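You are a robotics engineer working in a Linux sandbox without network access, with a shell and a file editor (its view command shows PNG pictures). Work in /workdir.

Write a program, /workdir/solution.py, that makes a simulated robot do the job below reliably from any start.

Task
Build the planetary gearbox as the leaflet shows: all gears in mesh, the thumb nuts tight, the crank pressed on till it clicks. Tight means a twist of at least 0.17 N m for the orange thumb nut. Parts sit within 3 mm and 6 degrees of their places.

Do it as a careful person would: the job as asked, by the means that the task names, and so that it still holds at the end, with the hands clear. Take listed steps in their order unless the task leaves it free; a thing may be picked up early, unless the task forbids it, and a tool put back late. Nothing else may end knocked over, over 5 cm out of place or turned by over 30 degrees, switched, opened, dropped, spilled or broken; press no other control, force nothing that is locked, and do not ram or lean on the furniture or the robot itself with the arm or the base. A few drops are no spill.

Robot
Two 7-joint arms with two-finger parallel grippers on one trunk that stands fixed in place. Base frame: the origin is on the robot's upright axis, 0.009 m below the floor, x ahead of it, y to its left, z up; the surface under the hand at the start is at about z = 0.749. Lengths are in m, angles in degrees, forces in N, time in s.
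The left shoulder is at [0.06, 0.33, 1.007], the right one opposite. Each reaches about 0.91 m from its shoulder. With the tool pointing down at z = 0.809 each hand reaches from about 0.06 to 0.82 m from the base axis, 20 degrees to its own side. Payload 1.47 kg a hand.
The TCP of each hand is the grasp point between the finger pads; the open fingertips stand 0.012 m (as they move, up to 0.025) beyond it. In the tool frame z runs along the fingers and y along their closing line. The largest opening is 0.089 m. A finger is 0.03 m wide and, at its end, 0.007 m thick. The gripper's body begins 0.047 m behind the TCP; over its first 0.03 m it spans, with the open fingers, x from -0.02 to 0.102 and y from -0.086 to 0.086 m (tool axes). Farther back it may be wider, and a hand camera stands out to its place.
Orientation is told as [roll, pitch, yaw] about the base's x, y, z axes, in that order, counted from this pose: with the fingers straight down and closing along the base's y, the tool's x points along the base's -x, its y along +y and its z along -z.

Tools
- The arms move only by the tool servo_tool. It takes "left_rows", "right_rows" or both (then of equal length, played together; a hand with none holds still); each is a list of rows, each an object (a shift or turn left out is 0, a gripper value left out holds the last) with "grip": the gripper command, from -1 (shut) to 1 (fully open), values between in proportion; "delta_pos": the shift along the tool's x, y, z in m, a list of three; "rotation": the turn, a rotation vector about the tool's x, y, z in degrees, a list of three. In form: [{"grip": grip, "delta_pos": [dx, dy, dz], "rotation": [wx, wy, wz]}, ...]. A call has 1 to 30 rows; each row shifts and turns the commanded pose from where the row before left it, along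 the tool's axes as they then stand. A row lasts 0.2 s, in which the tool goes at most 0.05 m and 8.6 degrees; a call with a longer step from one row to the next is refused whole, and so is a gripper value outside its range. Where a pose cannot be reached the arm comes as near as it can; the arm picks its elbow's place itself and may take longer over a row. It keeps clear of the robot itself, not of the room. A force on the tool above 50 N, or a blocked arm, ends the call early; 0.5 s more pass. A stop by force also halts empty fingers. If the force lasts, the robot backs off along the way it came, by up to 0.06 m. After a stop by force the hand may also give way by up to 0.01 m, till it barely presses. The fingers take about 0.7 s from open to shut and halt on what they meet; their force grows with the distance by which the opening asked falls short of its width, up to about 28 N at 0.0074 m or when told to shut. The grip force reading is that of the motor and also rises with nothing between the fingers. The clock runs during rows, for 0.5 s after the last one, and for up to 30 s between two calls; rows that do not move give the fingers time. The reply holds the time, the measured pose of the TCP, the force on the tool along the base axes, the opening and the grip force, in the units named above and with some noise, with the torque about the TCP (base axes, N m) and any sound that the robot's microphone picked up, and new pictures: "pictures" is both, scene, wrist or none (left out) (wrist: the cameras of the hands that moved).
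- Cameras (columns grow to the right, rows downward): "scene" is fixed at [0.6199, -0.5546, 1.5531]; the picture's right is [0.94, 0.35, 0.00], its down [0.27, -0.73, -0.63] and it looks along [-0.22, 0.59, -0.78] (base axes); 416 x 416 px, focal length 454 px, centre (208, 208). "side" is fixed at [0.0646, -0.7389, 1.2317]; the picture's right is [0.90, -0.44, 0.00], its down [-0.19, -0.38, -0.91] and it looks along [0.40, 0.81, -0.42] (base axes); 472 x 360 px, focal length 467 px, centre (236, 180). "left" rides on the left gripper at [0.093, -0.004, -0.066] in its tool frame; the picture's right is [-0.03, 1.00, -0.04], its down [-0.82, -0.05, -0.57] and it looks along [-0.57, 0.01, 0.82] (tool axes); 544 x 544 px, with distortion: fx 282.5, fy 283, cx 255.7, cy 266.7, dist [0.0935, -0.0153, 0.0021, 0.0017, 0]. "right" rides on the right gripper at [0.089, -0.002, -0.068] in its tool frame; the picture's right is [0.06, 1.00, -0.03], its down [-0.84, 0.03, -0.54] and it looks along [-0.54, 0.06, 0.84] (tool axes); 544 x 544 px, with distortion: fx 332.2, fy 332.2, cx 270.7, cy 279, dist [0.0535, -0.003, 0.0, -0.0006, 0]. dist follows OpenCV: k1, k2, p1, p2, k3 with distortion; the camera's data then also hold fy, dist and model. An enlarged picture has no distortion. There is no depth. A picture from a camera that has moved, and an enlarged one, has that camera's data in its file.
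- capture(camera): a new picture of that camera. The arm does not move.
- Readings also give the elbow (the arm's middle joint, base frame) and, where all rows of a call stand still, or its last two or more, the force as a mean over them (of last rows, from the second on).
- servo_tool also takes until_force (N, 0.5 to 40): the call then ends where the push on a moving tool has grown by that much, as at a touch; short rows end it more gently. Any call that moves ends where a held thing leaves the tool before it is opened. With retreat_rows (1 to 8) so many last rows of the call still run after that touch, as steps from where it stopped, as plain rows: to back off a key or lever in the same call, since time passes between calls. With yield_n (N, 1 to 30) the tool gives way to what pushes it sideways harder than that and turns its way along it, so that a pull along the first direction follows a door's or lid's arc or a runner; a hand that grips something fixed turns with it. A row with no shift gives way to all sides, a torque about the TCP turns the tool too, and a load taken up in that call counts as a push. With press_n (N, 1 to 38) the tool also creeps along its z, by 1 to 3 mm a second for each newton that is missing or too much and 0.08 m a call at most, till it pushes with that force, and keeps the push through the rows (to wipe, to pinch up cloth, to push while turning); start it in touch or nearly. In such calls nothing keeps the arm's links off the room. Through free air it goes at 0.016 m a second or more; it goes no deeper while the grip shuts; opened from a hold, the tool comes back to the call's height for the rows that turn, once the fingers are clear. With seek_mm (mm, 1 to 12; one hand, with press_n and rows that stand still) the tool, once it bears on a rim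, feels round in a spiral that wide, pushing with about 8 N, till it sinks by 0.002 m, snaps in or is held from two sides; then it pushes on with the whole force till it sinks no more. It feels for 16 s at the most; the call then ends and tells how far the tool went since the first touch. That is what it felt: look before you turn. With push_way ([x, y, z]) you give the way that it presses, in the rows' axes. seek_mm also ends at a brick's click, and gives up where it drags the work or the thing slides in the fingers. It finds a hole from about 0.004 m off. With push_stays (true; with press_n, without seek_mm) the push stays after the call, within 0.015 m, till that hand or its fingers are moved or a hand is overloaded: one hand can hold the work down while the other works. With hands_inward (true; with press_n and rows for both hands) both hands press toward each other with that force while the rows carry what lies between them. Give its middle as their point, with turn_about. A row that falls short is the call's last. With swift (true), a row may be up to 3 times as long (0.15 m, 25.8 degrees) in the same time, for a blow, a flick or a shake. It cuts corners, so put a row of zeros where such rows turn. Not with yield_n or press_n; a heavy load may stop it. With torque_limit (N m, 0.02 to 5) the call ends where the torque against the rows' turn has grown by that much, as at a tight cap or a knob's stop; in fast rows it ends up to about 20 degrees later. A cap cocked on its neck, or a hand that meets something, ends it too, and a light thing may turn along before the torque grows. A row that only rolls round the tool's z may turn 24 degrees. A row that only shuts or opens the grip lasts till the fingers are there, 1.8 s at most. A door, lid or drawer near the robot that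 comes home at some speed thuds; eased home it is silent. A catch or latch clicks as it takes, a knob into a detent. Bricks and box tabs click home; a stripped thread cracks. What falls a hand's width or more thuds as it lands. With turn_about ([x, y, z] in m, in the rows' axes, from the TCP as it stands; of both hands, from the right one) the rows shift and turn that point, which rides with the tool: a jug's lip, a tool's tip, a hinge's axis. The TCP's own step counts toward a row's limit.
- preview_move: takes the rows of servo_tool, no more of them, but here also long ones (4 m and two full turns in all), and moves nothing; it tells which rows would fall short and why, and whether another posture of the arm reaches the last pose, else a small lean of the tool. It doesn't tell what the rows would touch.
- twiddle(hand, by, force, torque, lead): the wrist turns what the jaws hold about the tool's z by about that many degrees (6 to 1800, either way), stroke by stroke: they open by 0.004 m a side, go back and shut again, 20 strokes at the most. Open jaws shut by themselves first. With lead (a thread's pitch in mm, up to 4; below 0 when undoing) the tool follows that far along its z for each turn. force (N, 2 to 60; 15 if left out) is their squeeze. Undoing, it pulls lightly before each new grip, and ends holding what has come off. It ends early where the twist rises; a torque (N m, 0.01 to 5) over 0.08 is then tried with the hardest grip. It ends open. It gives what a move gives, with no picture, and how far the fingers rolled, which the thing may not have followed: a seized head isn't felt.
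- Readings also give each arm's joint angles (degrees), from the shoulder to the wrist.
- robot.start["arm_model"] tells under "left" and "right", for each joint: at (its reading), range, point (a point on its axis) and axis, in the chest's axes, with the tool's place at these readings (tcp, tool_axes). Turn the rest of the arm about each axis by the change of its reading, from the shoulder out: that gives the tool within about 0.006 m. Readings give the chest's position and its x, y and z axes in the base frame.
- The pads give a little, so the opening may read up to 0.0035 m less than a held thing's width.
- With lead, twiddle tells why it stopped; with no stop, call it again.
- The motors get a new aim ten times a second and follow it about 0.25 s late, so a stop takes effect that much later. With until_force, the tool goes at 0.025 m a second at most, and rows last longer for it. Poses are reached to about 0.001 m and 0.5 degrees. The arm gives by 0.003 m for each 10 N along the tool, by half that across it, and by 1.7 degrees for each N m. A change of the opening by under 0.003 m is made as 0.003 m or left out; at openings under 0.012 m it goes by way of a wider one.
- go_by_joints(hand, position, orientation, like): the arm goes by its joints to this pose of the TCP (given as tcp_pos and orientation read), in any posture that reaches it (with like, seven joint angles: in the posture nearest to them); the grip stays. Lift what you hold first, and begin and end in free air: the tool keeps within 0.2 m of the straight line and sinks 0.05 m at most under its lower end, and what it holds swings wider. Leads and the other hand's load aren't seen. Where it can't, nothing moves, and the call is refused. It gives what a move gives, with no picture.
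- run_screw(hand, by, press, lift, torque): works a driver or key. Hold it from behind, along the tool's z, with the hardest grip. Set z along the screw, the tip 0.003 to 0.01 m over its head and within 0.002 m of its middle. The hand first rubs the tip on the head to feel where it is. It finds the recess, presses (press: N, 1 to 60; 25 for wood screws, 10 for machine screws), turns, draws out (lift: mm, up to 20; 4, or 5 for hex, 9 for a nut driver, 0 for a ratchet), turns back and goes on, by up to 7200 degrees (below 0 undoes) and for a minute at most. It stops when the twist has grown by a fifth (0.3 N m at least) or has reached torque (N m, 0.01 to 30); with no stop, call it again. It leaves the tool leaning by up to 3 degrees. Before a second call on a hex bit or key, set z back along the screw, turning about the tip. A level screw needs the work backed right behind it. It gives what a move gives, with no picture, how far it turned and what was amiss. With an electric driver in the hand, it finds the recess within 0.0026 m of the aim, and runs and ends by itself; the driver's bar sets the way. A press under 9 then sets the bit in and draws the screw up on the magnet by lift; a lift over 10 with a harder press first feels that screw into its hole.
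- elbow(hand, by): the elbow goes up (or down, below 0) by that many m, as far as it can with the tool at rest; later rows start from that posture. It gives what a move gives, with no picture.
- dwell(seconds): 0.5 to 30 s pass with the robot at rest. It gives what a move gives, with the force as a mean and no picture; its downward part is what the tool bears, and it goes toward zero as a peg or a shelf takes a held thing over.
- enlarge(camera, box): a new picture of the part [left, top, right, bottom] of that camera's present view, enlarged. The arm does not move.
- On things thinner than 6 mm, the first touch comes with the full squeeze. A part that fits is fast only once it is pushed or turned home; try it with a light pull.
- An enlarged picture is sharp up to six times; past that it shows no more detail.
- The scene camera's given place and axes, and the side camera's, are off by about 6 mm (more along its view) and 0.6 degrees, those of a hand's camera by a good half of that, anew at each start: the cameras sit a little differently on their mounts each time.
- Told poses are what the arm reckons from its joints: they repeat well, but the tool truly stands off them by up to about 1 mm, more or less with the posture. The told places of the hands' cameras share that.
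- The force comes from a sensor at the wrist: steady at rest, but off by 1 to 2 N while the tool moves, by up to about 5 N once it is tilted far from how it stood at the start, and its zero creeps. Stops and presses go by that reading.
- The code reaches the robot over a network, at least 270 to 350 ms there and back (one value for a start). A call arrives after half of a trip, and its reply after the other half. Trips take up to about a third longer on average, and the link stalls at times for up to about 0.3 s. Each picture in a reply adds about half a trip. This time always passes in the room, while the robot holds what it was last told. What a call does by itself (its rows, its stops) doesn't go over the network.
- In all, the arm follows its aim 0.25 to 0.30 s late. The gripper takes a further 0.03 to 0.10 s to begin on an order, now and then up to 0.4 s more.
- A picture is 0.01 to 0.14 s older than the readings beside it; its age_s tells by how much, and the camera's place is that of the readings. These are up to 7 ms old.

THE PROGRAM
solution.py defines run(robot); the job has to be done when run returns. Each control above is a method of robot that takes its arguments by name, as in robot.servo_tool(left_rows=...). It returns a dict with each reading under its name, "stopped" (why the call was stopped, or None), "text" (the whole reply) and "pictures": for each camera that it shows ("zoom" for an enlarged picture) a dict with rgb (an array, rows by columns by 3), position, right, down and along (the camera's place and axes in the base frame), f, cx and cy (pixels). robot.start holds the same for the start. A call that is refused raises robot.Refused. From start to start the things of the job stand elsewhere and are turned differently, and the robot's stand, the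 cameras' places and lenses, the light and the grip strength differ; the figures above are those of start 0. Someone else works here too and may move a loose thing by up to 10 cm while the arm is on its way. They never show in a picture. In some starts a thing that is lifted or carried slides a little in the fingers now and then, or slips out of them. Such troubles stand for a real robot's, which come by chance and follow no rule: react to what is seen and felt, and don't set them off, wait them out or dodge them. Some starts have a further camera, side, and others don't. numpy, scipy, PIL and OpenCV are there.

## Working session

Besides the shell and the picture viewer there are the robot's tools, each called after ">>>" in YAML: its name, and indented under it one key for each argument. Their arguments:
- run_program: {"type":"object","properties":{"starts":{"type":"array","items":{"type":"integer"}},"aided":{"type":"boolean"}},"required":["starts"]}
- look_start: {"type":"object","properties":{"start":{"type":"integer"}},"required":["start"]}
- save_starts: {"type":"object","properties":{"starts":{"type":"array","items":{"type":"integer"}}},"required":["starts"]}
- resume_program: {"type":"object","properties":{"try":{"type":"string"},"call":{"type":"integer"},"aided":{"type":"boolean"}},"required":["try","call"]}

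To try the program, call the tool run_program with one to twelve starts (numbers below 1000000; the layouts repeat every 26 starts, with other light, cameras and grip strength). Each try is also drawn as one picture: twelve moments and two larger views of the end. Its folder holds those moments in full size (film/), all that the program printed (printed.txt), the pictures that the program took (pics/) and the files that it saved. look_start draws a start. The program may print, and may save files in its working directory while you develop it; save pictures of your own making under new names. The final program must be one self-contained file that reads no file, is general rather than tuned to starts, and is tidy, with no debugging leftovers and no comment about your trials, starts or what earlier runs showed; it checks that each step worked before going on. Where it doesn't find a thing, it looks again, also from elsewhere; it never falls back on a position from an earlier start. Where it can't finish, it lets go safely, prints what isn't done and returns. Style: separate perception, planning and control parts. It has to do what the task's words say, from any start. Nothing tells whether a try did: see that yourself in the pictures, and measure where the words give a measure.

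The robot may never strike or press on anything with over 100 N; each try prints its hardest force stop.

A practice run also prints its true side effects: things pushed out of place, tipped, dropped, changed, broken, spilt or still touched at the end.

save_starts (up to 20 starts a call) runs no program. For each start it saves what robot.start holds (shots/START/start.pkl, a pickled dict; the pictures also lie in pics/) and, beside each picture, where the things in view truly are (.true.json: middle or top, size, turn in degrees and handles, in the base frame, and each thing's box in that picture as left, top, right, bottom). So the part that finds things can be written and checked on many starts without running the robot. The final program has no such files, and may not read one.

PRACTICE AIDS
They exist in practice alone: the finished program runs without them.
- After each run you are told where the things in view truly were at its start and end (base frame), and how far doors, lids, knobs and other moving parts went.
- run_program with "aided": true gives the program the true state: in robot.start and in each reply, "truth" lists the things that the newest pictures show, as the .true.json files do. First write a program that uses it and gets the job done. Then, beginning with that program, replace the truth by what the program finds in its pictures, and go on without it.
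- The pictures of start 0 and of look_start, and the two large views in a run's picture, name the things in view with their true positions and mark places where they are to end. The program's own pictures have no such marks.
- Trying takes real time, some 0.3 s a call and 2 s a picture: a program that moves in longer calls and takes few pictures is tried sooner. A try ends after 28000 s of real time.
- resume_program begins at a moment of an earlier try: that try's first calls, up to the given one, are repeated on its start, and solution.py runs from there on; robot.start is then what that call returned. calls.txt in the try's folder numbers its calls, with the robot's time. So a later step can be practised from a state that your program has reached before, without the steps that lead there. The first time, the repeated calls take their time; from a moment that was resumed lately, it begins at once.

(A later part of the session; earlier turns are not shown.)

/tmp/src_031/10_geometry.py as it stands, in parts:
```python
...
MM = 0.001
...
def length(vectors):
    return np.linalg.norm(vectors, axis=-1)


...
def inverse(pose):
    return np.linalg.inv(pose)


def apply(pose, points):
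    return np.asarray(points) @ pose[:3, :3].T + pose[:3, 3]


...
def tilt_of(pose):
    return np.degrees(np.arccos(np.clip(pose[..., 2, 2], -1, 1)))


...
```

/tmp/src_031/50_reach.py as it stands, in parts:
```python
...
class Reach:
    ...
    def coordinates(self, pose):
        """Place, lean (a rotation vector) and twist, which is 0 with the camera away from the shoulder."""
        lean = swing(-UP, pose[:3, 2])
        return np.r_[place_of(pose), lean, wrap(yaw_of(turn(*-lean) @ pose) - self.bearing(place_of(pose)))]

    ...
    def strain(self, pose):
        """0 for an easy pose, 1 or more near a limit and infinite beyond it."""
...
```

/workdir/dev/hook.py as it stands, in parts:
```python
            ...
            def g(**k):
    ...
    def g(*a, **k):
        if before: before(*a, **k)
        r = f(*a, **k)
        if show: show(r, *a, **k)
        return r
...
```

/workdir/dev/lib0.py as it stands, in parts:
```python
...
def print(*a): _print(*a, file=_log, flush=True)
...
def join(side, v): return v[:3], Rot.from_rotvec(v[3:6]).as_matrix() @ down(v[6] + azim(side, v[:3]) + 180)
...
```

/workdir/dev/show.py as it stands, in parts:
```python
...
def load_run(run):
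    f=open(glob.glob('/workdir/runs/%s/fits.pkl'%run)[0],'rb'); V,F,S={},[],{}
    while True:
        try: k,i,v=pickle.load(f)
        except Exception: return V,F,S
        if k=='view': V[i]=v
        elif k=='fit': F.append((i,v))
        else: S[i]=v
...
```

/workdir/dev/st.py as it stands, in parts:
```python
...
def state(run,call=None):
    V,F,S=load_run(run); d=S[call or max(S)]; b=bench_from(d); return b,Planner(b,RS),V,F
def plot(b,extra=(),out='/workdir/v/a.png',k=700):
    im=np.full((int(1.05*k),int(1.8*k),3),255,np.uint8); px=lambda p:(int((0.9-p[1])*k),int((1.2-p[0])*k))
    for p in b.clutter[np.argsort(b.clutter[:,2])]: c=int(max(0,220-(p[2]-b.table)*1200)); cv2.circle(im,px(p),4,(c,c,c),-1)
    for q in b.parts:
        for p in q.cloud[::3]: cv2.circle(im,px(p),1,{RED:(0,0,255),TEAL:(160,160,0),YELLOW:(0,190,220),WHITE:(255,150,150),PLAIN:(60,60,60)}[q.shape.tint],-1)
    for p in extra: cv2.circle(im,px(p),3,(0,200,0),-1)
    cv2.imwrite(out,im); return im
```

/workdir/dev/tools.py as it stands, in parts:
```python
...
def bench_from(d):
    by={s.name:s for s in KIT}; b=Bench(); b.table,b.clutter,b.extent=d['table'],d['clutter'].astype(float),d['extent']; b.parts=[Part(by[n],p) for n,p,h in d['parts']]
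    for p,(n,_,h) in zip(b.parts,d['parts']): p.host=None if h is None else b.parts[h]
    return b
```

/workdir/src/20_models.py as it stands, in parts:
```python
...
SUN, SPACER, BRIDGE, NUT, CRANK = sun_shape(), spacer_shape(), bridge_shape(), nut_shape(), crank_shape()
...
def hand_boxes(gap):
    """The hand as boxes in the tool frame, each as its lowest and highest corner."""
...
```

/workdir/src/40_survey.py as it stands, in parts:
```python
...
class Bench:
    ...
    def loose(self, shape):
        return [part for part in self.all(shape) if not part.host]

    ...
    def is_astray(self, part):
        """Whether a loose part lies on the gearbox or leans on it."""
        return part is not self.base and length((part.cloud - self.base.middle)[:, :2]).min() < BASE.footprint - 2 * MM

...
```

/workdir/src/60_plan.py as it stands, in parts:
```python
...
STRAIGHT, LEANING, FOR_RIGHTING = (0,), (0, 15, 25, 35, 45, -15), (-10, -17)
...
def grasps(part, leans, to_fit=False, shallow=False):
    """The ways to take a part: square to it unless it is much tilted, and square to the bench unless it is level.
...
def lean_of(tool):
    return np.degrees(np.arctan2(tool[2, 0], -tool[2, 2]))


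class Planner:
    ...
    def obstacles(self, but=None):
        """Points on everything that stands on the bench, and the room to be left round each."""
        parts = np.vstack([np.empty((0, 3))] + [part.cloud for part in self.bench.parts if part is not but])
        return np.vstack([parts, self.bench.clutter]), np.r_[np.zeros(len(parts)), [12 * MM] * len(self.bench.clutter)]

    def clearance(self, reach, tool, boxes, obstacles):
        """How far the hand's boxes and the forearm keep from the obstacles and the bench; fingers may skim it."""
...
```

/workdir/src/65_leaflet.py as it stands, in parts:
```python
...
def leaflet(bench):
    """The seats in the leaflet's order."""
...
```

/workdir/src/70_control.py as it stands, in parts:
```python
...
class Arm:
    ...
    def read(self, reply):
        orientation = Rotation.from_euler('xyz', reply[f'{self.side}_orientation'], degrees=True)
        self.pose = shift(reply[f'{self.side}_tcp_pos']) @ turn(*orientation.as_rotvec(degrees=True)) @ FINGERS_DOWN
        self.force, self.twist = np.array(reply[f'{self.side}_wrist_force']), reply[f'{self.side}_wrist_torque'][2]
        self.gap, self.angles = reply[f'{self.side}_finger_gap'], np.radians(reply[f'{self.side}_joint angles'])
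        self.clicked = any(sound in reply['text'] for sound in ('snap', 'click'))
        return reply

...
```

```bash
cd /workdir && cat src/80_job.py; cat dev/hook.py
```

```text
# ----------------------------------------------------------------------------------------------------------------
# The job: building
# ----------------------------------------------------------------------------------------------------------------

ATTEMPTS = 9
PRESS_FORCE = 40
PRESS_GAP = {BEARING: 15.5 * MM, CRANK: 0.0}  # the fingertips straddle a bearing's pin
THREAD_PITCH = 1 * MM
SNUG, TIGHT, TIGHT_ENOUGH = 0.1, 0.23, 0.2  # twists in N m; the job asks for 0.17


class Builder(Scout):
    def pick(self, part, transfer, refuge):
        arm = self.call(transfer.reach)
        self.find_part(part, part.pose @ transfer.grasp.tool)
        arm.open_to(transfer.opening)
        tool = part.pose @ transfer.grasp.tool
        self.go(raised(tool, part.cloud[:, 2].max() - tool[2, 3] + 0.04))
        if arm.lower(tool, 4, step=5 * MM) or arm.height < tool[2, 3] + 1.5 * MM:
            arm.shut()
        if abs(arm.gap - transfer.grasp.width) > 2.5 * MM:
            arm.open_to(transfer.opening)
            arm.back_off(raised(arm.aim, 0.015))
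            self.bench.lose(part, part.middle)
            self.fail(tool, f'the {part.shape.name} is not between the fingers as planned')
        held = shift(place_of(inverse(arm.pose) @ tool) * [1, 0, 1]) @ inverse(transfer.grasp.tool)
        arm.load = Load(part, held, arm.gap, refuge)
        if self.bench.is_astray(part):
            self.lift_out(part)
        else:
            self.find_load(AS_GRASPED)

    def lift_out(self, part):
        """Draws a part gently up out of the gearbox, and lets go of it if it is caught there."""
        arm = self.arm
        clear = raised(arm.aim, max(self.bench.table + 0.095 - part.bottom, 0.01))
        for _ in range(4):
            if arm.move(clear, step=4 * MM, until_force=3):
                return
            if length(arm.force) > 6:
                break
            clear = shift(1 * MM * arm.force * [1, 1, 0]) @ clear
        self.let_go()
        self.bench.lose(part, part.middle)
        self.fail(clear, f'the {part.shape.name} is caught in the gearbox')

    def let_go(self, spare=LETTING_GO):
        arm = self.arm
        self.bench.put(arm.load.part, arm.pose @ arm.load.held)
        arm.open_to(arm.load.width + spare)

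    def set_down(self):
        """Puts what the hand holds on the bench. A part that is set down askew settles on its foot."""
        arm = self.arm
        part, held, _, goal = arm.load
        tool = goal @ inverse(held)
        self.go(raised(tool, 0.03))
        arm.lower(raised(tool, -0.5 * MM), 3, step=2.5 * MM)
        settles = 5 < tilt_of(goal) < 45
        self.let_go(2.5 * LETTING_GO if settles else LETTING_GO)
        if tilt_of(goal) < 45:
            part.pose = level([*place_of(part.pose)[:2], self.bench.table], yaw_of(part.pose))
        if settles:
            arm.back_off(arm.aim @ shift(-0.03 * UP))

    def shift_part(self, part, transfer):
        if transfer is None:
            raise Setback(f'the {part.shape.name} can not be got at')
        self.pick(part, transfer, transfer.goal)
        self.set_down()

    def free_hand(self):
        """After a setback: sets down what the hand still holds, and looks for whatever has gone missing."""
        arm = self.arm
        if arm.holding:
            self.set_down()
        elif arm.load:
            self.bench.lose(arm.load.part, place_of(arm.pose @ arm.load.held))
            arm.load = None
        for _ in range(2 * bool(self.bench.last_seen)):
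            self.search()

    def draw_base_near(self):
        """Moves the base a little if the arms can't work over all its studs."""
        for _ in range(ATTEMPTS):
            goal, blocking = self.planner.nearer_base()
            if not blocking:
                break
            self.shift_part(blocking[0], self.planner.relay(blocking[0], place_of(goal)))
        if goal is not None:
            self.shift_part(self.bench.base, self.planner.fitting(self.bench.base, [goal]))

    def fetch(self, seat):
        """Picks up a part for a seat, after standing it upright or bringing it nearer where that is needed."""
        bench, planner = self.bench, self.planner
        if not bench.loose(seat.shape):
            self.search()
        for _ in range(5):
            parts = sorted(bench.loose(seat.shape), key=lambda part: length(part.middle - seat.point))
            astray = [part for part in parts if bench.is_astray(part)]
            plans = [] if astray else [(part, planner.fitting(part, seat.goals())) for part in parts]
            plans = [(part, transfer) for part, transfer in plans if transfer]
            if plans:
                part, transfer = min(plans, key=lambda plan: plan[1].cost - 0.3 * (plan[1].reach is self.arm.reach))
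                self.pick(part, transfer, part.pose)
                return part, transfer
            moves = ((part, planner.handier(part, seat.point)) for part in astray or parts)
            move = next((move for move in moves if move[1]), None)
            if move is None:
                break
            self.shift_part(*move)
        raise Setback(f'no {seat.shape.name} can be got at')

    def insert(self, seat, yaw):
        """Takes the held part over its seat, and eases it down till it is home or has to be pressed or screwed."""
        arm = self.arm
        self.go(level(seat.at_height(seat.hover), yaw) @ inverse(arm.load.held))
        self.find_load()
        self.find_gears()
        hover = level(seat.at_height(seat.hover), seat.yaw_near(yaw)) @ inverse(arm.load.held)
        if length(place_of(hover) - place_of(arm.aim)) > 8 * MM:
            self.go(hover)
            self.find_load()
        if seat.shape.footprint < 0.06:
            self.find_pin(seat)
        start = seat.entry + 4 * MM
        for nudge in seat.nudges():
            if tilt_of(arm.load.held) < 174:
                break
            first, *lead, last = (pose @ nudge @ inverse(arm.load.held)
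                                  for pose in seat.way_in(seat.yaw_near(yaw), start))
            arm.move(raised(first, max(0.0, arm.height - first[2, 3] - 5 * MM)), first, step=5 * MM, until_force=5)
            if all(arm.lower(pose) for pose in lead):
                arm.sink(last)
            height = seat.release + arm.height - last[2, 3]
            if seat.release - 2.8 * MM < height < seat.catch + 1.5 * MM:
                self.let_go()
                return
            if not seat.catch < height < seat.entry + 4 * MM:
                break
            start = height + 2.5 * MM
            arm.move(raised(arm.aim, 2.5 * MM))
            self.find_load()
        arm.back_off(raised(arm.aim, max(0.0, hover[2, 3] - arm.height)))
        self.fail(raised(hover, seat.release - seat.hover), f'the {seat.shape.name} does not go in')

    def press_home(self, part, seat, tool):
        """Presses a part down its pin with the fingertips; in the grip it would slip and cock. The fingers come to
        their gap by opening, or they would take the load for a grasp and squeeze."""
        arm, gap = self.arm, PRESS_GAP[part.shape]
        reach_down = HOLDS[part.shape][0].high * MM + fingertip(gap)
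        over = placed(tool, place_of(part.pose) + (reach_down + 4 * MM) * UP)
        home = seat.point[2] + reach_down
        arm.back_off(over)
        arm.send([grip_row(max(gap - 3.5 * MM, 0)), grip_row(gap)])
        if not arm.lower(raised(over, home - over[2, 3] - 2 * MM), step=1.5 * MM):
            home += np.clip(arm.height - reach_down - part.pose[2, 3], -2 * MM, 2 * MM)
            arm.press(home - 5 * MM * (part.shape is CRANK), PRESS_FORCE)
        clicked = arm.clicked
        part.pose = raised(part.pose, seat.point[2] + max(arm.height - home, 0) - part.pose[2, 3])
        arm.back_off(raised(over, arm.height + 12 * MM - over[2, 3]))
        return clicked or part.shape is not CRANK

    def screw_on(self, nut, seat, tool):
        """Turns a nut down stroke by stroke, and tightens it where it gets snug. Tells whether it is tight."""
        arm, gap = self.arm, (HOLDS[NUT][0].width + 9) * MM
        back, onward = self.planner.swing_room(arm.reach, tool, gap, nut)
        stroke, way = max(onward - back, NUT.period), nut.pose[2, 3] - seat.point[2]
        angle = descent = 0
        arm.lower(tool, 4, step=5 * MM)
        for _ in range(0, 12 * 360, stroke):
            start = raised(tool, -min(descent, way))
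            arm.roll(start @ turn(z=angle), back - angle, gap=gap)
            free = arm.roll(raised(start, -1.2 * THREAD_PITCH) @ turn(z=back), stroke, gap=0.0,
                            torque_limit=SNUG if descent > way - 2 * THREAD_PITCH else 1.5 * SNUG)
            turned_by = (yaw_of(start @ turn(z=back)) - yaw_of(arm.pose) + 15) % 360 - 15
            angle, descent = back + turned_by, descent + THREAD_PITCH * turned_by / 360
            if not free:
                run_up = NUT.period * min(3, round(turned_by / NUT.period))
                arm.roll(arm.aim, -run_up, gap=gap)
                if self.tighten():
                    return True
                angle = back + (yaw_of(start @ turn(z=back)) - yaw_of(arm.pose) + 30) % 360 - 30
        arm.open_to(gap)
        return False

    def tighten(self):
        """Turns a nut on in small steps, as long as the twist keeps growing, and tells whether it got tight. Before
        the whole gearbox begins to turn along, the hand bears down on it."""
        arm = self.arm
        gap, slack, twists = arm.gap, arm.twist, [0.0] * 4
        arm.shut()
        for step in range(24):
            arm.follow([raised(arm.aim, -3 * MM * (step == 13)) @ turn(z=3)])
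            twists = twists[1:] + [arm.twist - slack]
            if np.mean(twists) > TIGHT or (step > 10 and np.mean(twists) < SNUG / 2):
                break
        arm.open_to(gap)
        return np.mean(twists) - (arm.twist - slack) / 2 > TIGHT_ENOUGH

    def fasten(self, part, seat, tool):
        """Presses or screws home a part that sits on its pin. Tells whether it was felt or heard to get there."""
        if part.shape is not NUT:
            return self.press_home(part, seat, tool)
        held = inverse(tool) @ part.pose
        tight = self.screw_on(part, seat, tool)
        part.pose = self.arm.pose @ held
        return tight

    def place(self, seat):
        """One attempt to fill a seat, or to finish what an earlier attempt has left."""
        part = seat.occupant() if seat.transfer else None
        resumed = part is not None
        if not resumed:
            part, seat.transfer = self.fetch(seat)
            self.insert(seat, yaw_of(seat.transfer.goal))
        fast = seat.catch == seat.height
        if not fast:
            yaw = yaw_of(nearest_alike(part.shape, part.pose, seat.transfer.goal))
            tool = level(place_of(part.pose), yaw) @ seat.transfer.grasp.tool
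            if resumed:
                self.call(seat.transfer.reach).open_to(seat.transfer.grasp.width + LETTING_GO)
                self.go(raised(tool, 0.03))
            fast = self.fasten(part, seat, tool)
        self.inspect(part)
        if part.shape is NUT or not seat.holds(part):
            self.find_gears()
        if not (fast and seat.holds(part)):
            raise Setback(f'the {part.shape.name} is not home')
        self.bench.settle(part, seat)

    def persist(self, step):
        """Does a step, and after each setback frees the hand and does it anew."""
        for attempts_left in reversed(range(ATTEMPTS)):
            try:
                self.free_hand()
                return step()
            except Setback:
                if not attempts_left:
                    raise

    def build_in(self, seat):
        self.persist(lambda: self.place(seat))

    def withdraw(self):
        """Sets down what the hand holds and takes it clear of the bench."""
        if self.arm.holding:
            self.persist(self.free_hand)
        self.arm.load = None
        self.park(self.arm)


def run(robot):
    builder = Builder(robot)
    try:
        builder.survey()
        builder.persist(builder.draw_base_near)
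        for seat in leaflet(builder.bench):
            builder.build_in(seat)
        print('The gearbox is built.')
    except (Setback, robot.Refused) as reason:
        print(f'Stopped, because {reason}. Not built in: {builder.bench.left_over()}.')
    try:
        builder.withdraw()
    except (Setback, robot.Refused) as reason:
        print(f'The hand may not be clear, because {reason}.')


# ======== development hook ========
import pickle, time, os, sys, traceback, builtins, base64, zlib
np.set_printoptions(precision=1, suppress=True, linewidth=220)
_log = open('log.txt', 'w'); _S = dict(calls=0, clock=0, views=0, job=None, t0=time.time(), seat=0)
def log(*a): builtins.print('%d/%.0f' % (_S['calls'], _S['clock']), *a, file=_log, flush=True)
def P_(p): return '(%.1f %.1f %.1f y%.1f t%.1f)' % (*(place_of(p)[:2] * 1e3), (p[2, 3] - (_S['job'].bench.table or 0)) * 1e3, yaw_of(p), min(tilt_of(p), 180 - tilt_of(p)))
def wrap_robot(robot):
    for name in ('servo_tool', 'enlarge', 'capture', 'twiddle', 'dwell', 'preview_move', 'go_by_joints', 'elbow'):
        def make(name, f):
            def g(**k):
                r = f(**k); _S['calls'] += 1; _S['clock'] = r.get('clock', _S['clock'])
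                if name == 'enlarge': _S['pic'] = r['pictures']['zoom']; _S['truth'] = r.get('truth'); return r
                side = k.get('hand') or ('left' if 'left_rows' in k else 'right')
                extra = [l for l in r['text'].split('\n') if l and not l.startswith(('left_', 'right_', 'chest', 'clock')) and 'joints allow' not in l]
                extra = [l.replace('the force on the tool changed by as much as was asked; the commanded pose now lies on the row\'s line, as far along as the tool got', 'TOUCH') for l in extra]
                if side + '_tcp_pos' in r:
                    log('    ', name[:5], side[0], len(k.get(side + '_rows', [])), {a: b for a, b in k.items() if 'rows' not in a and a != 'hand'} or '',
                        (np.array(r[side + '_tcp_pos']) - [0, 0, _S['job'].bench.table or 0]) * 1e3, np.array(r[side + '_orientation']), 'F', np.array(r[side + '_wrist_force']), 'T%.2f' % r[side + '_wrist_torque'][2], 'gap%.1f' % (r[side + '_finger_gap'] * 1e3), *extra, 'J', *np.round(r[side + '_joint angles']).astype(int))
                return r
            return g
        setattr(robot, name, make(name, getattr(robot, name)))
def traced(owner, name, show=None, before=None):
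    f = getattr(owner, name) if owner else globals()[name]
    def g(*a, **k):
        if before: before(*a, **k)
        r = f(*a, **k)
        if show: show(r, *a, **k)
        return r
    if owner: setattr(owner, name, g)
    else: globals()[name] = g
_fits = open('fits.pkl', 'wb')
def _looked(v, arm, *a, **k):
    _S['views'] += 1; v.id = _S['calls']
    pickle.dump(('view', v.id, dict(jpg=cv2.imencode('.jpg', _S['pic']['rgb'][..., ::-1], [1, 95, cv2.IMWRITE_JPEG_SAMPLING_FACTOR, 0x111111])[1], camera=v.camera, focal=v.focal, centre=v.centre + .5, tool=arm.pose, gap=arm.gap, side=arm.side, truth=_S['truth'], table=_S['job'].bench.table)), _fits); _fits.flush()
def _refined(r, views, shape, pose, spread, prior=None, axes=None, others=(), radius=None):
    if sys._getframe(2).f_code.co_name in ('<genexpr>', 'locate') and _S.get('in_locate'): return
    _note(r, views, shape, pose, others)
def _note(r, views, shape, pose, others):
    log('  fit', [v.id for v in views], shape.name, P_(r.pose), 'd', (place_of(r.pose) - place_of(pose)) * 1e3, 'dy%.1f' % wrap(yaw_of(r.pose) - yaw_of(pose), shape.period or 1e-3), 's%.2f' % r.score)
    pickle.dump(('fit', [v.id for v in views], dict(shape=shape.name, pose=r.pose, guess=pose, score=r.score, cameras=[v.camera for v in views], others=[(o.shape.name, o.pose) for o in others])), _fits); _fits.flush()
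def _located(r, view, shape, guesses, radius, spread, others=()):
    _S['in_locate'] = False; _note(r, [view], shape, guesses[0], others)
traced(Arm, 'look', _looked); traced(None, 'refine', _refined); traced(None, 'locate', _located, lambda *a, **k: _S.update(in_locate=True))
traced(None, 'calibrate', lambda r, v, p: log('CAL', len(v), place_of(r[0]) * 1e3, np.round(turn_of(r[0]), 2).tolist(), np.round(r[1] * 1e3, 2).tolist(), 'scatter %.2f' % r[2]))
def _desc(x):
    if isinstance(x, Part): return x.shape.name + P_(x.pose)
    if isinstance(x, Seat): return 'seat:' + x.shape.name + str((x.point - [0, 0, x.bench.table]) * 1e3)
    if isinstance(x, Transfer): return 'T(%s c%.1f open%.0f goal%s)' % ('L' if x.reach.shoulder[1] > 0 else 'R', x.cost, x.opening * 1e3, P_(x.goal))
    if isinstance(x, np.ndarray) and x.shape == (4, 4): return P_(x)
    return x.name if isinstance(x, Shape) else '%.4f' % x if isinstance(x, float) else getattr(x, 'side', '') if '<' in str(x) else str(x)[:40]
for _c in Builder.__mro__[:-1]:
    for _n, _f in list(vars(_c).items()):
        if callable(_f) and _n not in ('__init__', 'go', 'go_aloft', 'refit', 'stations', 'call', 'go_to_look', 'fail', 'neighbours', 'sight', 'persist', 'free_hand', 'find_gears', 'build_in', 'scan', 'fasten'):
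            traced(_c, _n, None, lambda self, *a, _n=_n, **k: log(_n.upper(), *map(_desc, a)))
traced(Bench, 'settle', None, lambda b, p, s: log('SEATED', p.shape.name, (place_of(p.pose) - s.point) * 1e3, 't%.1f' % tilt_of(p.pose)))
traced(Arm, 'sink', lambda r, *a, **k: log('SUNK %.1f' % (r * 1e3)))
Setback.__init__ = lambda self, *a: (log('SETBACK', *a), Exception.__init__(self, *a))[1]
def _dump(job):
    b = job.bench
    return dict(table=b.table, clutter=b.clutter.astype(np.float16), extent=b.extent, parts=[(p.shape.name, p.pose, b.parts.index(p.host) if p.host else None) for p in b.parts],
                arms=[(a.mount, a.mount_error, a.table, a.aim, a.load and (b.parts.index(a.load.part), a.load.held, a.load.width)) for a in job.arms], arm=job.arms.index(job.arm), seat=_S['seat'], start=_S['start'])
def checkpoint(job, *a):
    job.arm.robot.dwell(seconds=0.5)
    pickle.dump(('state', _S['calls'], _dump(job)), _fits); _fits.flush(); log('CHECKPOINT', _S['calls'], 'seat', _S['seat'], 'wall %.0f' % (time.time() - _S['t0']))
def _restore(job, d):
    b = job.bench; by = {s.name: s for s in KIT}
    b.table, b.clutter, b.extent = d['table'], d['clutter'].astype(float), d['extent']; b.parts = [Part(by[n], p) for n, p, h in d['parts']]
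    for p, (n, _, h) in zip(b.parts, d['parts']): p.host = None if h is None else b.parts[h]
    for a, v in zip(job.arms, d['arms']):
        a.mount, a.mount_error, a.table, a.aim, l = v; a.load = l and Load(b.parts[l[0]], *l[1:])
    job.arm = job.arms[d['arm']]
_init = Builder.__init__
def _init2(self, robot): _S['job'] = self; _init(self, robot)
Builder.__init__ = _init2
_build = Builder.build_in
def _build2(self, seat):
    if not (STATE and _S['seat'] < _S['state']['seat']):
        checkpoint(self)
        if _S['seat'] >= STOP: raise SystemExit
        (globals().get('experiment') or _build)(self, seat)
    _S['seat'] += 1
Builder.build_in = _build2
_run = run
def run(robot):
    wrap_robot(robot)
    if STATE:
        d = _S['state'] = pickle.loads(zlib.decompress(base64.b64decode(STATE))); _S['calls'] = d['calls']
        pics = {k: dict(p, rgb=np.zeros((544, 544, 3), np.uint8)) for k, p in d['start']['pictures'].items()}
        robot.start = {**d['start'], **robot.start, 'pictures': pics}
        Builder.survey = lambda self: _restore(self, d); Builder.draw_base_near = lambda self: None
    _S['start'] = dict(robot.start, pictures={k: dict(p, rgb=None) for k, p in robot.start['pictures'].items()}, truth=None, text='')
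    try: _run(robot)
    except SystemExit: pass
    except Exception: log(traceback.format_exc()); builtins.print('CRASH', traceback.format_exc()[-300:])
    log('END wall %.0f' % (time.time() - _S['t0']))
```

```bash
cd /workdir && cat dev/g5.py; cat dev/st.py; cat dev/sub.py; cat dev/mk.py; cat dev/D; cat dev/L; ls
```

```text
exec(open('/workdir/dev/st.py').read())
for run in ('034_start6','034_start11','034_start10'):
    V,F,S=load_run(run); d=S[max(S)]; b=bench_from(d); pl=Planner(b,RS)
    seat=list(itertools.islice(leaflet(b),d['seat']+1))[-1]
    print(run,seat.point,[ (length((p.middle-seat.point)[:2])*1e3).round() for p in b.fitted(PLANET)])
    p=b.loose(SPACER)[0]; g=next(grasps(p,STRAIGHT,True)); ob=pl.obstacles(p)
    for r in RS:
        print(' goal',' '.join('%.1f/%.0f'%(r.strain(x@g.tool),pl.clearance(r,x@g.tool,hand_boxes(g.width+LETTING_GO),ob)*1e3) for x in seat.goals()[::2]))
        for p in b.loose(SPACER): print(' pick',p.middle,len([k for k in pl.picks(p,grasps(p,STRAIGHT,True)) if k.reach is r]),len([k for k in pl.picks(p,grasps(p,LEANING)) if k.reach is r]))
    print(' spots',len(list(pl.free_spots(p,seat.point))),[r.ease(seat.point) for r in RS])
exec(open('/workdir/dev/show.py').read().split("if __name__")[0])
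def state(run,call=None):
    V,F,S=load_run(run); d=S[call or max(S)]; b=bench_from(d); return b,Planner(b,RS),V,F
def plot(b,extra=(),out='/workdir/v/a.png',k=700):
    im=np.full((int(1.05*k),int(1.8*k),3),255,np.uint8); px=lambda p:(int((0.9-p[1])*k),int((1.2-p[0])*k))
    for p in b.clutter[np.argsort(b.clutter[:,2])]: c=int(max(0,220-(p[2]-b.table)*1200)); cv2.circle(im,px(p),4,(c,c,c),-1)
    for q in b.parts:
        for p in q.cloud[::3]: cv2.circle(im,px(p),1,{RED:(0,0,255),TEAL:(160,160,0),YELLOW:(0,190,220),WHITE:(255,150,150),PLAIN:(60,60,60)}[q.shape.tint],-1)
    for p in extra: cv2.circle(im,px(p),3,(0,200,0),-1)
    cv2.imwrite(out,im); return im
import glob
def _p(f): return glob.glob('/workdir/src/%s*'%f)[0] if '/' not in f else f
def sub(f,a,b):
    p=_p(f); s=open(p).read(); assert s.count(a)==1,(s.count(a),a); open(p,'w').write(s.replace(a,b))
def between(f,a,b,new):
    """replaces from a up to (not including) b"""
    p=_p(f); s=open(p).read(); assert s.count(a)==1,(s.count(a),a); i=s.index(a); j=s.index(b,i+1) if b else len(s); open(p,'w').write(s[:i]+new+s[j:])
"""mk.py [final] [stop=N] [from=runs/X:CALL] [exp=file]"""
import sys,glob,pickle,base64,zlib
o=dict(a.split('=') if '=' in a else (a,1) for a in sys.argv[1:])
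s=''.join(open(f).read() for f in sorted(glob.glob('/workdir/src/*.py')))
if 'final' not in o:
    st=None
    if 'from' in o:
        d,c=o['from'].split(':'); f=open('/workdir/runs/'+d+'/fits.pkl','rb')
        while True:
            k,i,v=pickle.load(f)
            if k=='state' and i==int(c): st=base64.b64encode(zlib.compress(pickle.dumps(dict(v,calls=i)))).decode(); break
    s+='\nSTOP = %s\nSTATE = %r\n'%(o.get('stop',99),st)+open('/workdir/dev/hook.py').read()
    if 'exp' in o: s+=open('/workdir/dev/xlib.py').read()+open(o['exp']).read()
compile(s,'solution.py','exec'); open('/workdir/solution.py','w').write(s)
#!/usr/bin/env python3
"""D RUN : digest"""
import sys,glob,re
for d in sorted(glob.glob('/workdir/runs/%s*'%sys.argv[1]),key=lambda d:int(d.split('start')[1])):
    try: L=open(d+'/log.txt').read().split('\n')
    except Exception: print(d,'no log'); continue
    out=[]; n=0
    for l in L:
        c=l.split('/')[0]
        if ' SEATED' in l: n+=1
        if 'SETBACK' in l: out.append('%s[%d]:%s'%(c,n,l.split('SETBACK ')[1].replace('the ','')))
        if 'Traceback' in l: out.append('CRASH '+' '.join(x.strip() for x in L[-7:-2])[:300])
    end=[l for l in L if 'END' in l]
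    print(d.split('_')[-1],'seated',n,end[-1].replace(' END','') if end else '', 'relays',sum('SHIFT_PART' in l for l in L),'|','; '.join(out)[:int(sys.argv[2]) if len(sys.argv)>2 else 700])
#!/bin/bash
# L run from to [pattern]   (run: 027_start3 or 027_3)
d=${1/_start/_}; d=${d/_/_start}; [[ $d == *start* ]] || d="$d*"
awk -F/ -v a=${2:-0} -v b=${3:-99999} '($1+0>=a && $1+0<=b)' /workdir/runs/$d/log.txt | grep -E "${4:-.}" | grep -v "dwell" | sed -E 's#^([0-9]+)/[0-9]+ #\1 #; s/ +/ /g; s/\[ /[/g; s/ \]/]/g; s/servo //; s/ J [-0-9 ]+$//; s/stopped in row ([0-9]+) \([a-z]+ hand\)/@\1/; s/; the commanded pose is now the measured one//; s/\{.until_force.: ([0-9.]+)\}/uf\1/; s/ T-?0\.0[0-4]//; s/ gap/ g/; s/fit \[[0-9]+\]/fit/' | cut -c1-${W:-170}
dev
pics
runs
shots
solution.py
src
src_old
start0
v
```

```bash
cd /workdir && cat > dev/g6.py <<'E'
exec(open('/workdir/dev/st.py').read())
np.set_printoptions(precision=4,suppress=True)
for run in ('034_start6','034_start11','034_start10'):
    V,F,S=load_run(run); d=S[max(S)]; b=bench_from(d); pl=Planner(b,RS)
    seat=list(itertools.islice(leaflet(b),d['seat']+1))[-1]
    print(run,max(S),d['seat'],seat.point,b.table)
    for p in b.loose(SPACER):
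        ob=pl.obstacles(p)
        print(' spacer',p.middle,p.bottom-b.table,tilt_of(p.pose),'clutter d',length((b.clutter-p.middle)[:,:2]).min())
        G=list(grasps(p,STRAIGHT,True))
        for r in RS:
            print('  ',' '.join('%.1f/%.0f'%(r.strain(p.pose@g.tool),1e3*pl.clearance(r,p.pose@g.tool,hand_boxes(g.width+7*MM),ob)) for g in G[::2]))
E
python3 dev/g6.py; python3 dev/g5.py
```

```text
034_start6 423 12 [ 0.6135 -0.0473  0.7817] 0.7434560465512563
 spacer [ 0.7689 -0.1403  0.7525] 6.4564912634068605e-06 0.0 clutter d 0.08170192153945223
   inf/20 inf/22 inf/29 inf/28 inf/30 inf/30 inf/20 inf/22 inf/29 inf/0 inf/-1 inf/21
   inf/20 inf/22 inf/29 inf/28 inf/30 inf/30 inf/20 inf/22 inf/29 inf/0 inf/-1 inf/21
034_start11 392 11 [ 0.4747 -0.2372  0.7849] 0.7467451155641982
 spacer [ 0.7918 -0.1096  0.7558] 5.641246408338851e-06 0.0 clutter d 0.030164883325871368
   inf/-15 inf/-15 inf/-15 inf/-15 inf/-15 inf/-15 inf/-15 inf/-15 inf/-15 inf/-15 inf/-15 inf/-15
   inf/-15 inf/-15 inf/-15 inf/-15 inf/-15 inf/-15 inf/-15 inf/-15 inf/-15 inf/-15 inf/-15 inf/-15
 spacer [ 0.6282 -0.5223  0.7558] 5.320077585246885e-06 0.0 clutter d 0.030537433356028557
   inf/-15 inf/-9 inf/-2 inf/4 inf/-3 inf/-15 inf/-15 inf/-9 inf/-15 inf/-15 inf/-15 inf/-15
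   0.0/-15 0.2/-9 inf/-2 inf/4 0.0/-3 0.0/-15 0.0/-15 0.0/-9 0.0/-15 0.0/-15 0.0/-15 0.0/-15
034_start10 485 12 [0.6469 0.078  0.7715] 0.7332831501067808
 spacer [ 0.7107 -0.0852  0.7407] -0.0001817962042189869 89.50257566601228 clutter d 0.17102719517497883
   
   
034_start6 [ 0.61 -0.05  0.78] [np.float64(92.0), np.float64(35.0), np.float64(95.0)]
 goal 0.5/0 inf/0 0.7/0 0.0/0 0.0/0 0.0/1 0.0/0 0.0/0 0.0/0 0.0/0 0.0/0 0.0/1
 pick [ 0.77 -0.14  0.75] 0 3
 goal 0.0/0 0.0/0 0.4/0 inf/0 0.7/0 0.0/1 0.0/0 0.0/0 0.0/0 0.0/0 0.0/0 0.0/1
 pick [ 0.77 -0.14  0.75] 0 41
 spots 65 [np.float64(0.018414837628510646), np.float64(0.0)]
034_start11 [ 0.47 -0.24  0.78] [np.float64(35.0), np.float64(95.0), np.float64(93.0)]
 goal 0.7/0 0.7/1 0.7/0 0.7/0 0.7/0 0.7/0 0.7/0 0.7/1 1.0/0 inf/0 inf/0 0.8/0
 pick [ 0.79 -0.11  0.76] 0 0
 pick [ 0.63 -0.52  0.76] 0 0
 goal inf/0 0.1/1 0.0/0 0.0/0 0.0/0 0.0/0 0.0/0 0.0/1 0.0/0 0.0/0 0.1/0 inf/0
 pick [ 0.79 -0.11  0.76] 0 0
 pick [ 0.63 -0.52  0.76] 0 0
 spots 85 [np.float64(0.7517832047376802), np.float64(0.0)]
034_start10 [0.65 0.08 0.77] [np.float64(35.0), np.float64(94.0), np.float64(93.0)]Traceback (most recent call last):
  File "/workdir/dev/g5.py", line 6, in <module>
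    p=b.loose(SPACER)[0]; g=next(grasps(p,STRAIGHT,True)); ob=pl.obstacles(p)
                            ~~~~^^^^^^^^^^^^^^^^^^^^^^^^^
StopIteration
```

```bash
cd /workdir && dev/D 034 400
```

```text
start3 seated 19 703/1242 wall 2412 relays 2 | 220[4]:bearing is not between fingers as planned; 264[5]:ring gear sits badly in fingers
start4 seated 19 957/1717 wall 2938 relays 4 | 236[3]:bearing is not home; 253[3]:bearing is not home; 267[3]:bearing is not home; 282[3]:bearing is not home; 297[3]:bearing is not home; 314[3]:bearing is not home; 360[4]:bearing is not home; 412[6]:planet gear is not home; 443[6]:planet gear is not home; 510[6]:planet gear does not go in; 534[6]:planet gear is not home
start6 seated 12 874/1490 wall 1478 relays 47 | 310[7]:planet gear has left fingers; 473[12]:no spacer can be got at; 523[12]:no spacer can be got at; 573[12]:no spacer can be got at; 623[12]:no spacer can be got at; 673[12]:no spacer can be got at; 723[12]:no spacer can be got at; 773[12]:no spacer can be got at; 823[12]:no spacer can be got at; 873[12]:no spacer can be got at
start8 seated 14 651/1097 wall 1447 relays 3 | 391[11]:spacer has left fingers; 405[11]:spacer has left fingers; 448[12]:spacer is not where it was; 562[14]:bearing is not home; 573[14]:bearing is not home; 584[14]:bearing is not home; 595[14]:bearing is not home; 606[14]:bearing is not home; 617[14]:bearing is not home; 628[14]:bearing is not home; 639[14]:bearing is not home; 650[14]:bearing is not home
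start9 seated 19 720/1322 wall 2333 relays 4 | 138[0]:bearing is not home
start10 seated 12 486/830 wall 926 relays 5 | 288[5]:ring gear is not between fingers as planned; 300[5]:ring gear sits badly in fingers; 311[5]:ring gear has left fingers; 450[11]:spacer has left fingers; 485[12]:no spacer can be got at; 485[12]:no spacer can be got at; 485[12]:no spacer can be got at; 485[12]:no spacer can be got at; 485[12]:no spacer can be got at; 485[12]:no spacer can be got at; 485[12]:no spacer can be got at; 485[12]:n
start11 seated 11 393/632 wall 745 relays 0 | 392[11]:no spacer can be got at; 392[11]:no spacer can be got at; 392[11]:no spacer can be got at; 392[11]:no spacer can be got at; 392[11]:no spacer can be got at; 392[11]:no spacer can be got at; 392[11]:no spacer can be got at; 392[11]:no spacer can be got at; 392[11]:no spacer can be got at
start12 seated 8 1065/1710 wall 3836 relays 5 | 167[1]:planet carrier is not between fingers as planned; 287[4]:gearbox is not where it was; 314[4]:gearbox is not where it was; 341[4]:gearbox is not where it was; 386[5]:ring gear has left fingers; 426[6]:planet gear is not where it was; 560[8]:planet gear does not go in; 621[8]:planet gear does not go in; 685[8]:planet gear does not go in; 748[8]:planet gear does not go in; 811[8]:planet gear d
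start13 seated 19 743/1327 wall 2540 relays 5 | 
start14 seated 19 697/1249 wall 2393 relays 1 | 188[2]:bearing is not home
start15 seated 18 852/1460 wall 3159 relays 2 | 705[18]:an arm stopped on its way up; 723[18]:an arm stopped on its way up; 741[18]:an arm stopped on its way up; 759[18]:an arm stopped on its way up; 777[18]:an arm stopped on its way up; 795[18]:an arm stopped on its way up; 813[18]:an arm stopped on its way up; 831[18]:an arm stopped on its way up; 849[18]:an arm stopped on its way up; 852[18]:an arm stopped on its way up
start17 seated 14 526/838 wall 1172 relays 0 | 509[14]:bearing has left fingers; 525[14]:no bearing can be got at; 525[14]:no bearing can be got at; 525[14]:no bearing can be got at; 525[14]:no bearing can be got at; 525[14]:no bearing can be got at; 525[14]:no bearing can be got at; 525[14]:no bearing can be got at; 525[14]:no bearing can be got at
```

```bash
cd /workdir && cat > dev/g7.py <<'E'
exec(open('/workdir/dev/st.py').read())
b,pl,V,F=state('034_start11'); im=plot(b,[p.middle for p in b.loose(SPACER)])
sc=cv2.imread(glob.glob('/workdir/shots/11/pics/*scene.png')[0]); sc=cv2.resize(sc,(735,735))
cv2.imwrite('/workdir/v/a.png',np.hstack([im,sc]))
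E
python3 dev/g7.py; ls shots/11/pics runs/034_start11 runs/034_start11/film
```

```text
runs/034_start11:
calls.txt
film
film.png
fits.pkl
log.txt
pics
printed.txt
solution.py

runs/034_start11/film:
00_0s.png
01_25s.png
02_59s.png
03_80s.png
04_102s.png
05_138s.png
06_194s.png
07_248s.png
08_317s.png
09_395s.png
10_551s.png
11_632s.png

shots/11/pics:
000_left.json
000_left.png
000_left.true.json
000_right.json
000_right.png
000_right.true.json
000_scene.json
000_scene.png
000_scene.true.json
000_side.json
000_side.png
000_side.true.json
```

View /workdir/v/a.png

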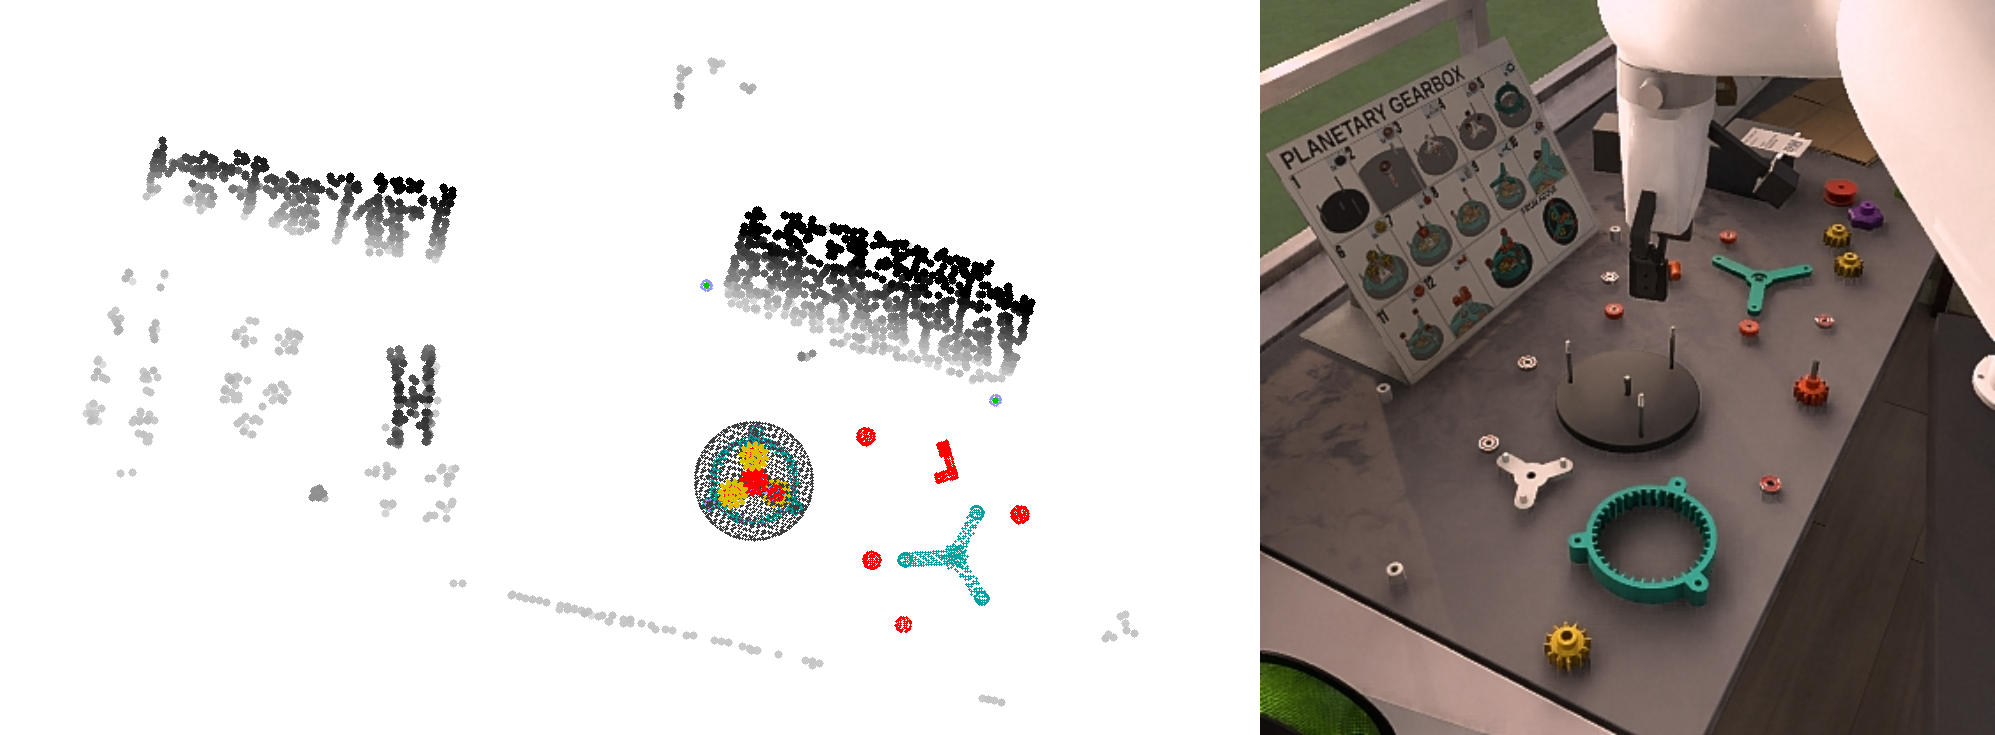

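```bash
cd /workdir && cat > dev/g7.py <<'E'
exec(open('/workdir/dev/st.py').read())
np.set_printoptions(precision=0,suppress=True,linewidth=200)
b,pl,V,F=state('034_start11')
for p in b.loose(SPACER):
    ob=pl.obstacles(p); r=RS[1]
    near=b.clutter[np.argsort(length(b.clutter-p.middle))[:6]]-p.middle
    print(p.middle*1e3, (near*1e3).tolist().__len__(), *(near*1e3))
    out=[]
    for g in grasps(p,LEANING):
        t=p.pose@g.tool
        for r in RS:
          if r.strain(t)<np.inf:
            bx=hand_boxes(g.width+7*MM); loc=apply(inverse(t),b.clutter)
            d=[length(np.maximum(np.abs(loc-m)-h,0)).min() for m,h in zip(bx.mean(1),np.ptp(bx,axis=1)/2)]
            out.append((pl.clearance(r,t,bx,ob),RS.index(r),r.coordinates(t)[6],lean_of(t),r.strain(t),np.array(d)*1e3))
    for o in sorted(out,key=lambda o:-o[0])[:6]: print('  c%.1f arm%d tw%.0f lean%.0f s%.1f'%(o[0]*1e3,*o[1:5]),o[5])
E
python3 dev/g7.py
```

```text
[ 792. -110.  756.] 6 [ -6. -31.  -6.] [-12. -30.  -6.] [-12. -30.  14.] [ -2. -36.   2.] [  6. -39.   4.] [ 20. -35.   3.]
  c-1.6 arm0 tw-17 lean45 s1.0 [ 10.  10.  33.  48.  28.  40.  45.  57.  42.  79. 125.  78.  42.]
  c-3.9 arm0 tw-2 lean45 s0.7 [ 13.   8.  27.  43.  34.  45.  46.  56.  37.  75. 122.  76.  43.]
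  c-3.9 arm1 tw-50 lean45 s0.9 [ 13.   8.  27.  43.  34.  45.  46.  56.  37.  75. 122.  76.  43.]
  c-4.2 arm1 tw-35 lean35 s0.2 [ 11.   8.  15.  29.  39.  47.  43.  51.  20.  59. 101.  54.  16.]
  c-4.2 arm0 tw13 lean45 s0.9 [ 13.   8.  21.  36.  40.  47.  46.  55.  31.  70. 117.  75.  40.]
  c-4.2 arm1 tw-35 lean45 s0.5 [ 13.   8.  21.  36.  40.  47.  46.  55.  31.  70. 117.  75.  40.]
[ 628. -522.  756.] 6 [30.  2.  9.] [31.  6.  9.] [31. -9.  8.] [35. 11.  6.] [31. 22. -8.] [31. 22. 12.]
  c0.7 arm1 tw-145 lean0 s0.4 [ 21.  24.  31.  45.  13.  16.  26.  33.  29.  16.  49. 104. 122.]
  c-0.1 arm1 tw20 lean45 s0.2 [ 13.  27.  52.  69.  12.  24.  50.  67.  71. 109. 154. 104.  71.]
  c-1.0 arm1 tw5 lean45 s0.0 [ 17.  32.  55.  71.  11.  19.  43.  57.  63. 104. 151. 105.  72.]
  c-1.5 arm1 tw35 lean45 s0.6 [ 11.  23.  49.  65.  16.  29.  53.  70.  63. 100. 146. 102.  69.]
  c-2.2 arm1 tw20 lean25 s0.0 [ 10.  22.  44.  59.  11.  19.  41.  57.  51.  81. 118.  60.  24.]
  c-2.4 arm1 tw20 lean35 s0.1 [ 10.  24.  48.  65.  10.  21.  45.  62.  61.  95. 137.  82.  47.]
```

```bash
cd /workdir && W=200 dev/L 034_10 448 486 "SETBACK|fit|SEARCH|FETCH" | tail -20; cat > dev/g7.py <<'E'
exec(open('/workdir/dev/st.py').read())
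np.set_printoptions(precision=1,suppress=True,linewidth=200)
b,pl,V,F=state('034_start10')
p=b.loose(SPACER)[0]; ob=pl.obstacles(p)
print(b.is_astray(p), [(q.shape.name,(length(q.cloud-p.middle).min()*1e3).round()) for q in b.near(p.middle,0.03,p)])
out=[]
for g in grasps(p,LEANING+FOR_RIGHTING):
    t=p.pose@g.tool
    for r in RS:
        if r.strain(t)<np.inf: out.append((pl.clearance(r,t,hand_boxes(g.width+7*MM),ob),RS.index(r),r.coordinates(t)[6],lean_of(t),r.strain(t),g.width*1e3))
for o in sorted(out,key=lambda o:-o[0])[:6]: print('  c%.1f arm%d tw%.0f lean%.0f s%.1f w%.0f'%(o[0]*1e3,*o[1:]))
im=plot(b,[p.middle],k=1400); cv2.imwrite('/workdir/v/a.png',im[400:1100,900:1700])
E
python3 dev/g7.py
```

```text
476 fit stud (586.7 185.5 61.0 y-0.0 t0.0) d [0.1 0.2 0.] dy-0.0 s0.96
484 fit [482, 484] spacer (587.1 185.5 38.7 y-6.7 t0.5) d [0.2 0.2 0.3] dy0.0 s0.98
485 FETCH seat:spacer[646.9 78. 38.2]
485 SETBACK no spacer can be got at
485 FETCH seat:spacer[646.9 78. 38.2]
485 SETBACK no spacer can be got at
485 FETCH seat:spacer[646.9 78. 38.2]
485 SETBACK no spacer can be got at
485 FETCH seat:spacer[646.9 78. 38.2]
485 SETBACK no spacer can be got at
485 FETCH seat:spacer[646.9 78. 38.2]
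485 SETBACK no spacer can be got at
485 FETCH seat:spacer[646.9 78. 38.2]
485 SETBACK no spacer can be got at
485 FETCH seat:spacer[646.9 78. 38.2]
485 SETBACK no spacer can be got at
485 FETCH seat:spacer[646.9 78. 38.2]
485 SETBACK no spacer can be got at
485 FETCH seat:spacer[646.9 78. 38.2]
485 SETBACK no spacer can be got at
False [('bridge', np.float64(9.0))]
  c0.0 arm1 tw147 lean0 s0.9 w15
  c0.0 arm1 tw147 lean0 s1.0 w15
  c0.0 arm1 tw147 lean0 s1.0 w15
  c0.0 arm1 tw147 lean0 s1.1 w15
  c0.0 arm1 tw147 lean0 s1.1 w15
  c0.0 arm1 tw147 lean0 s1.2 w15
```

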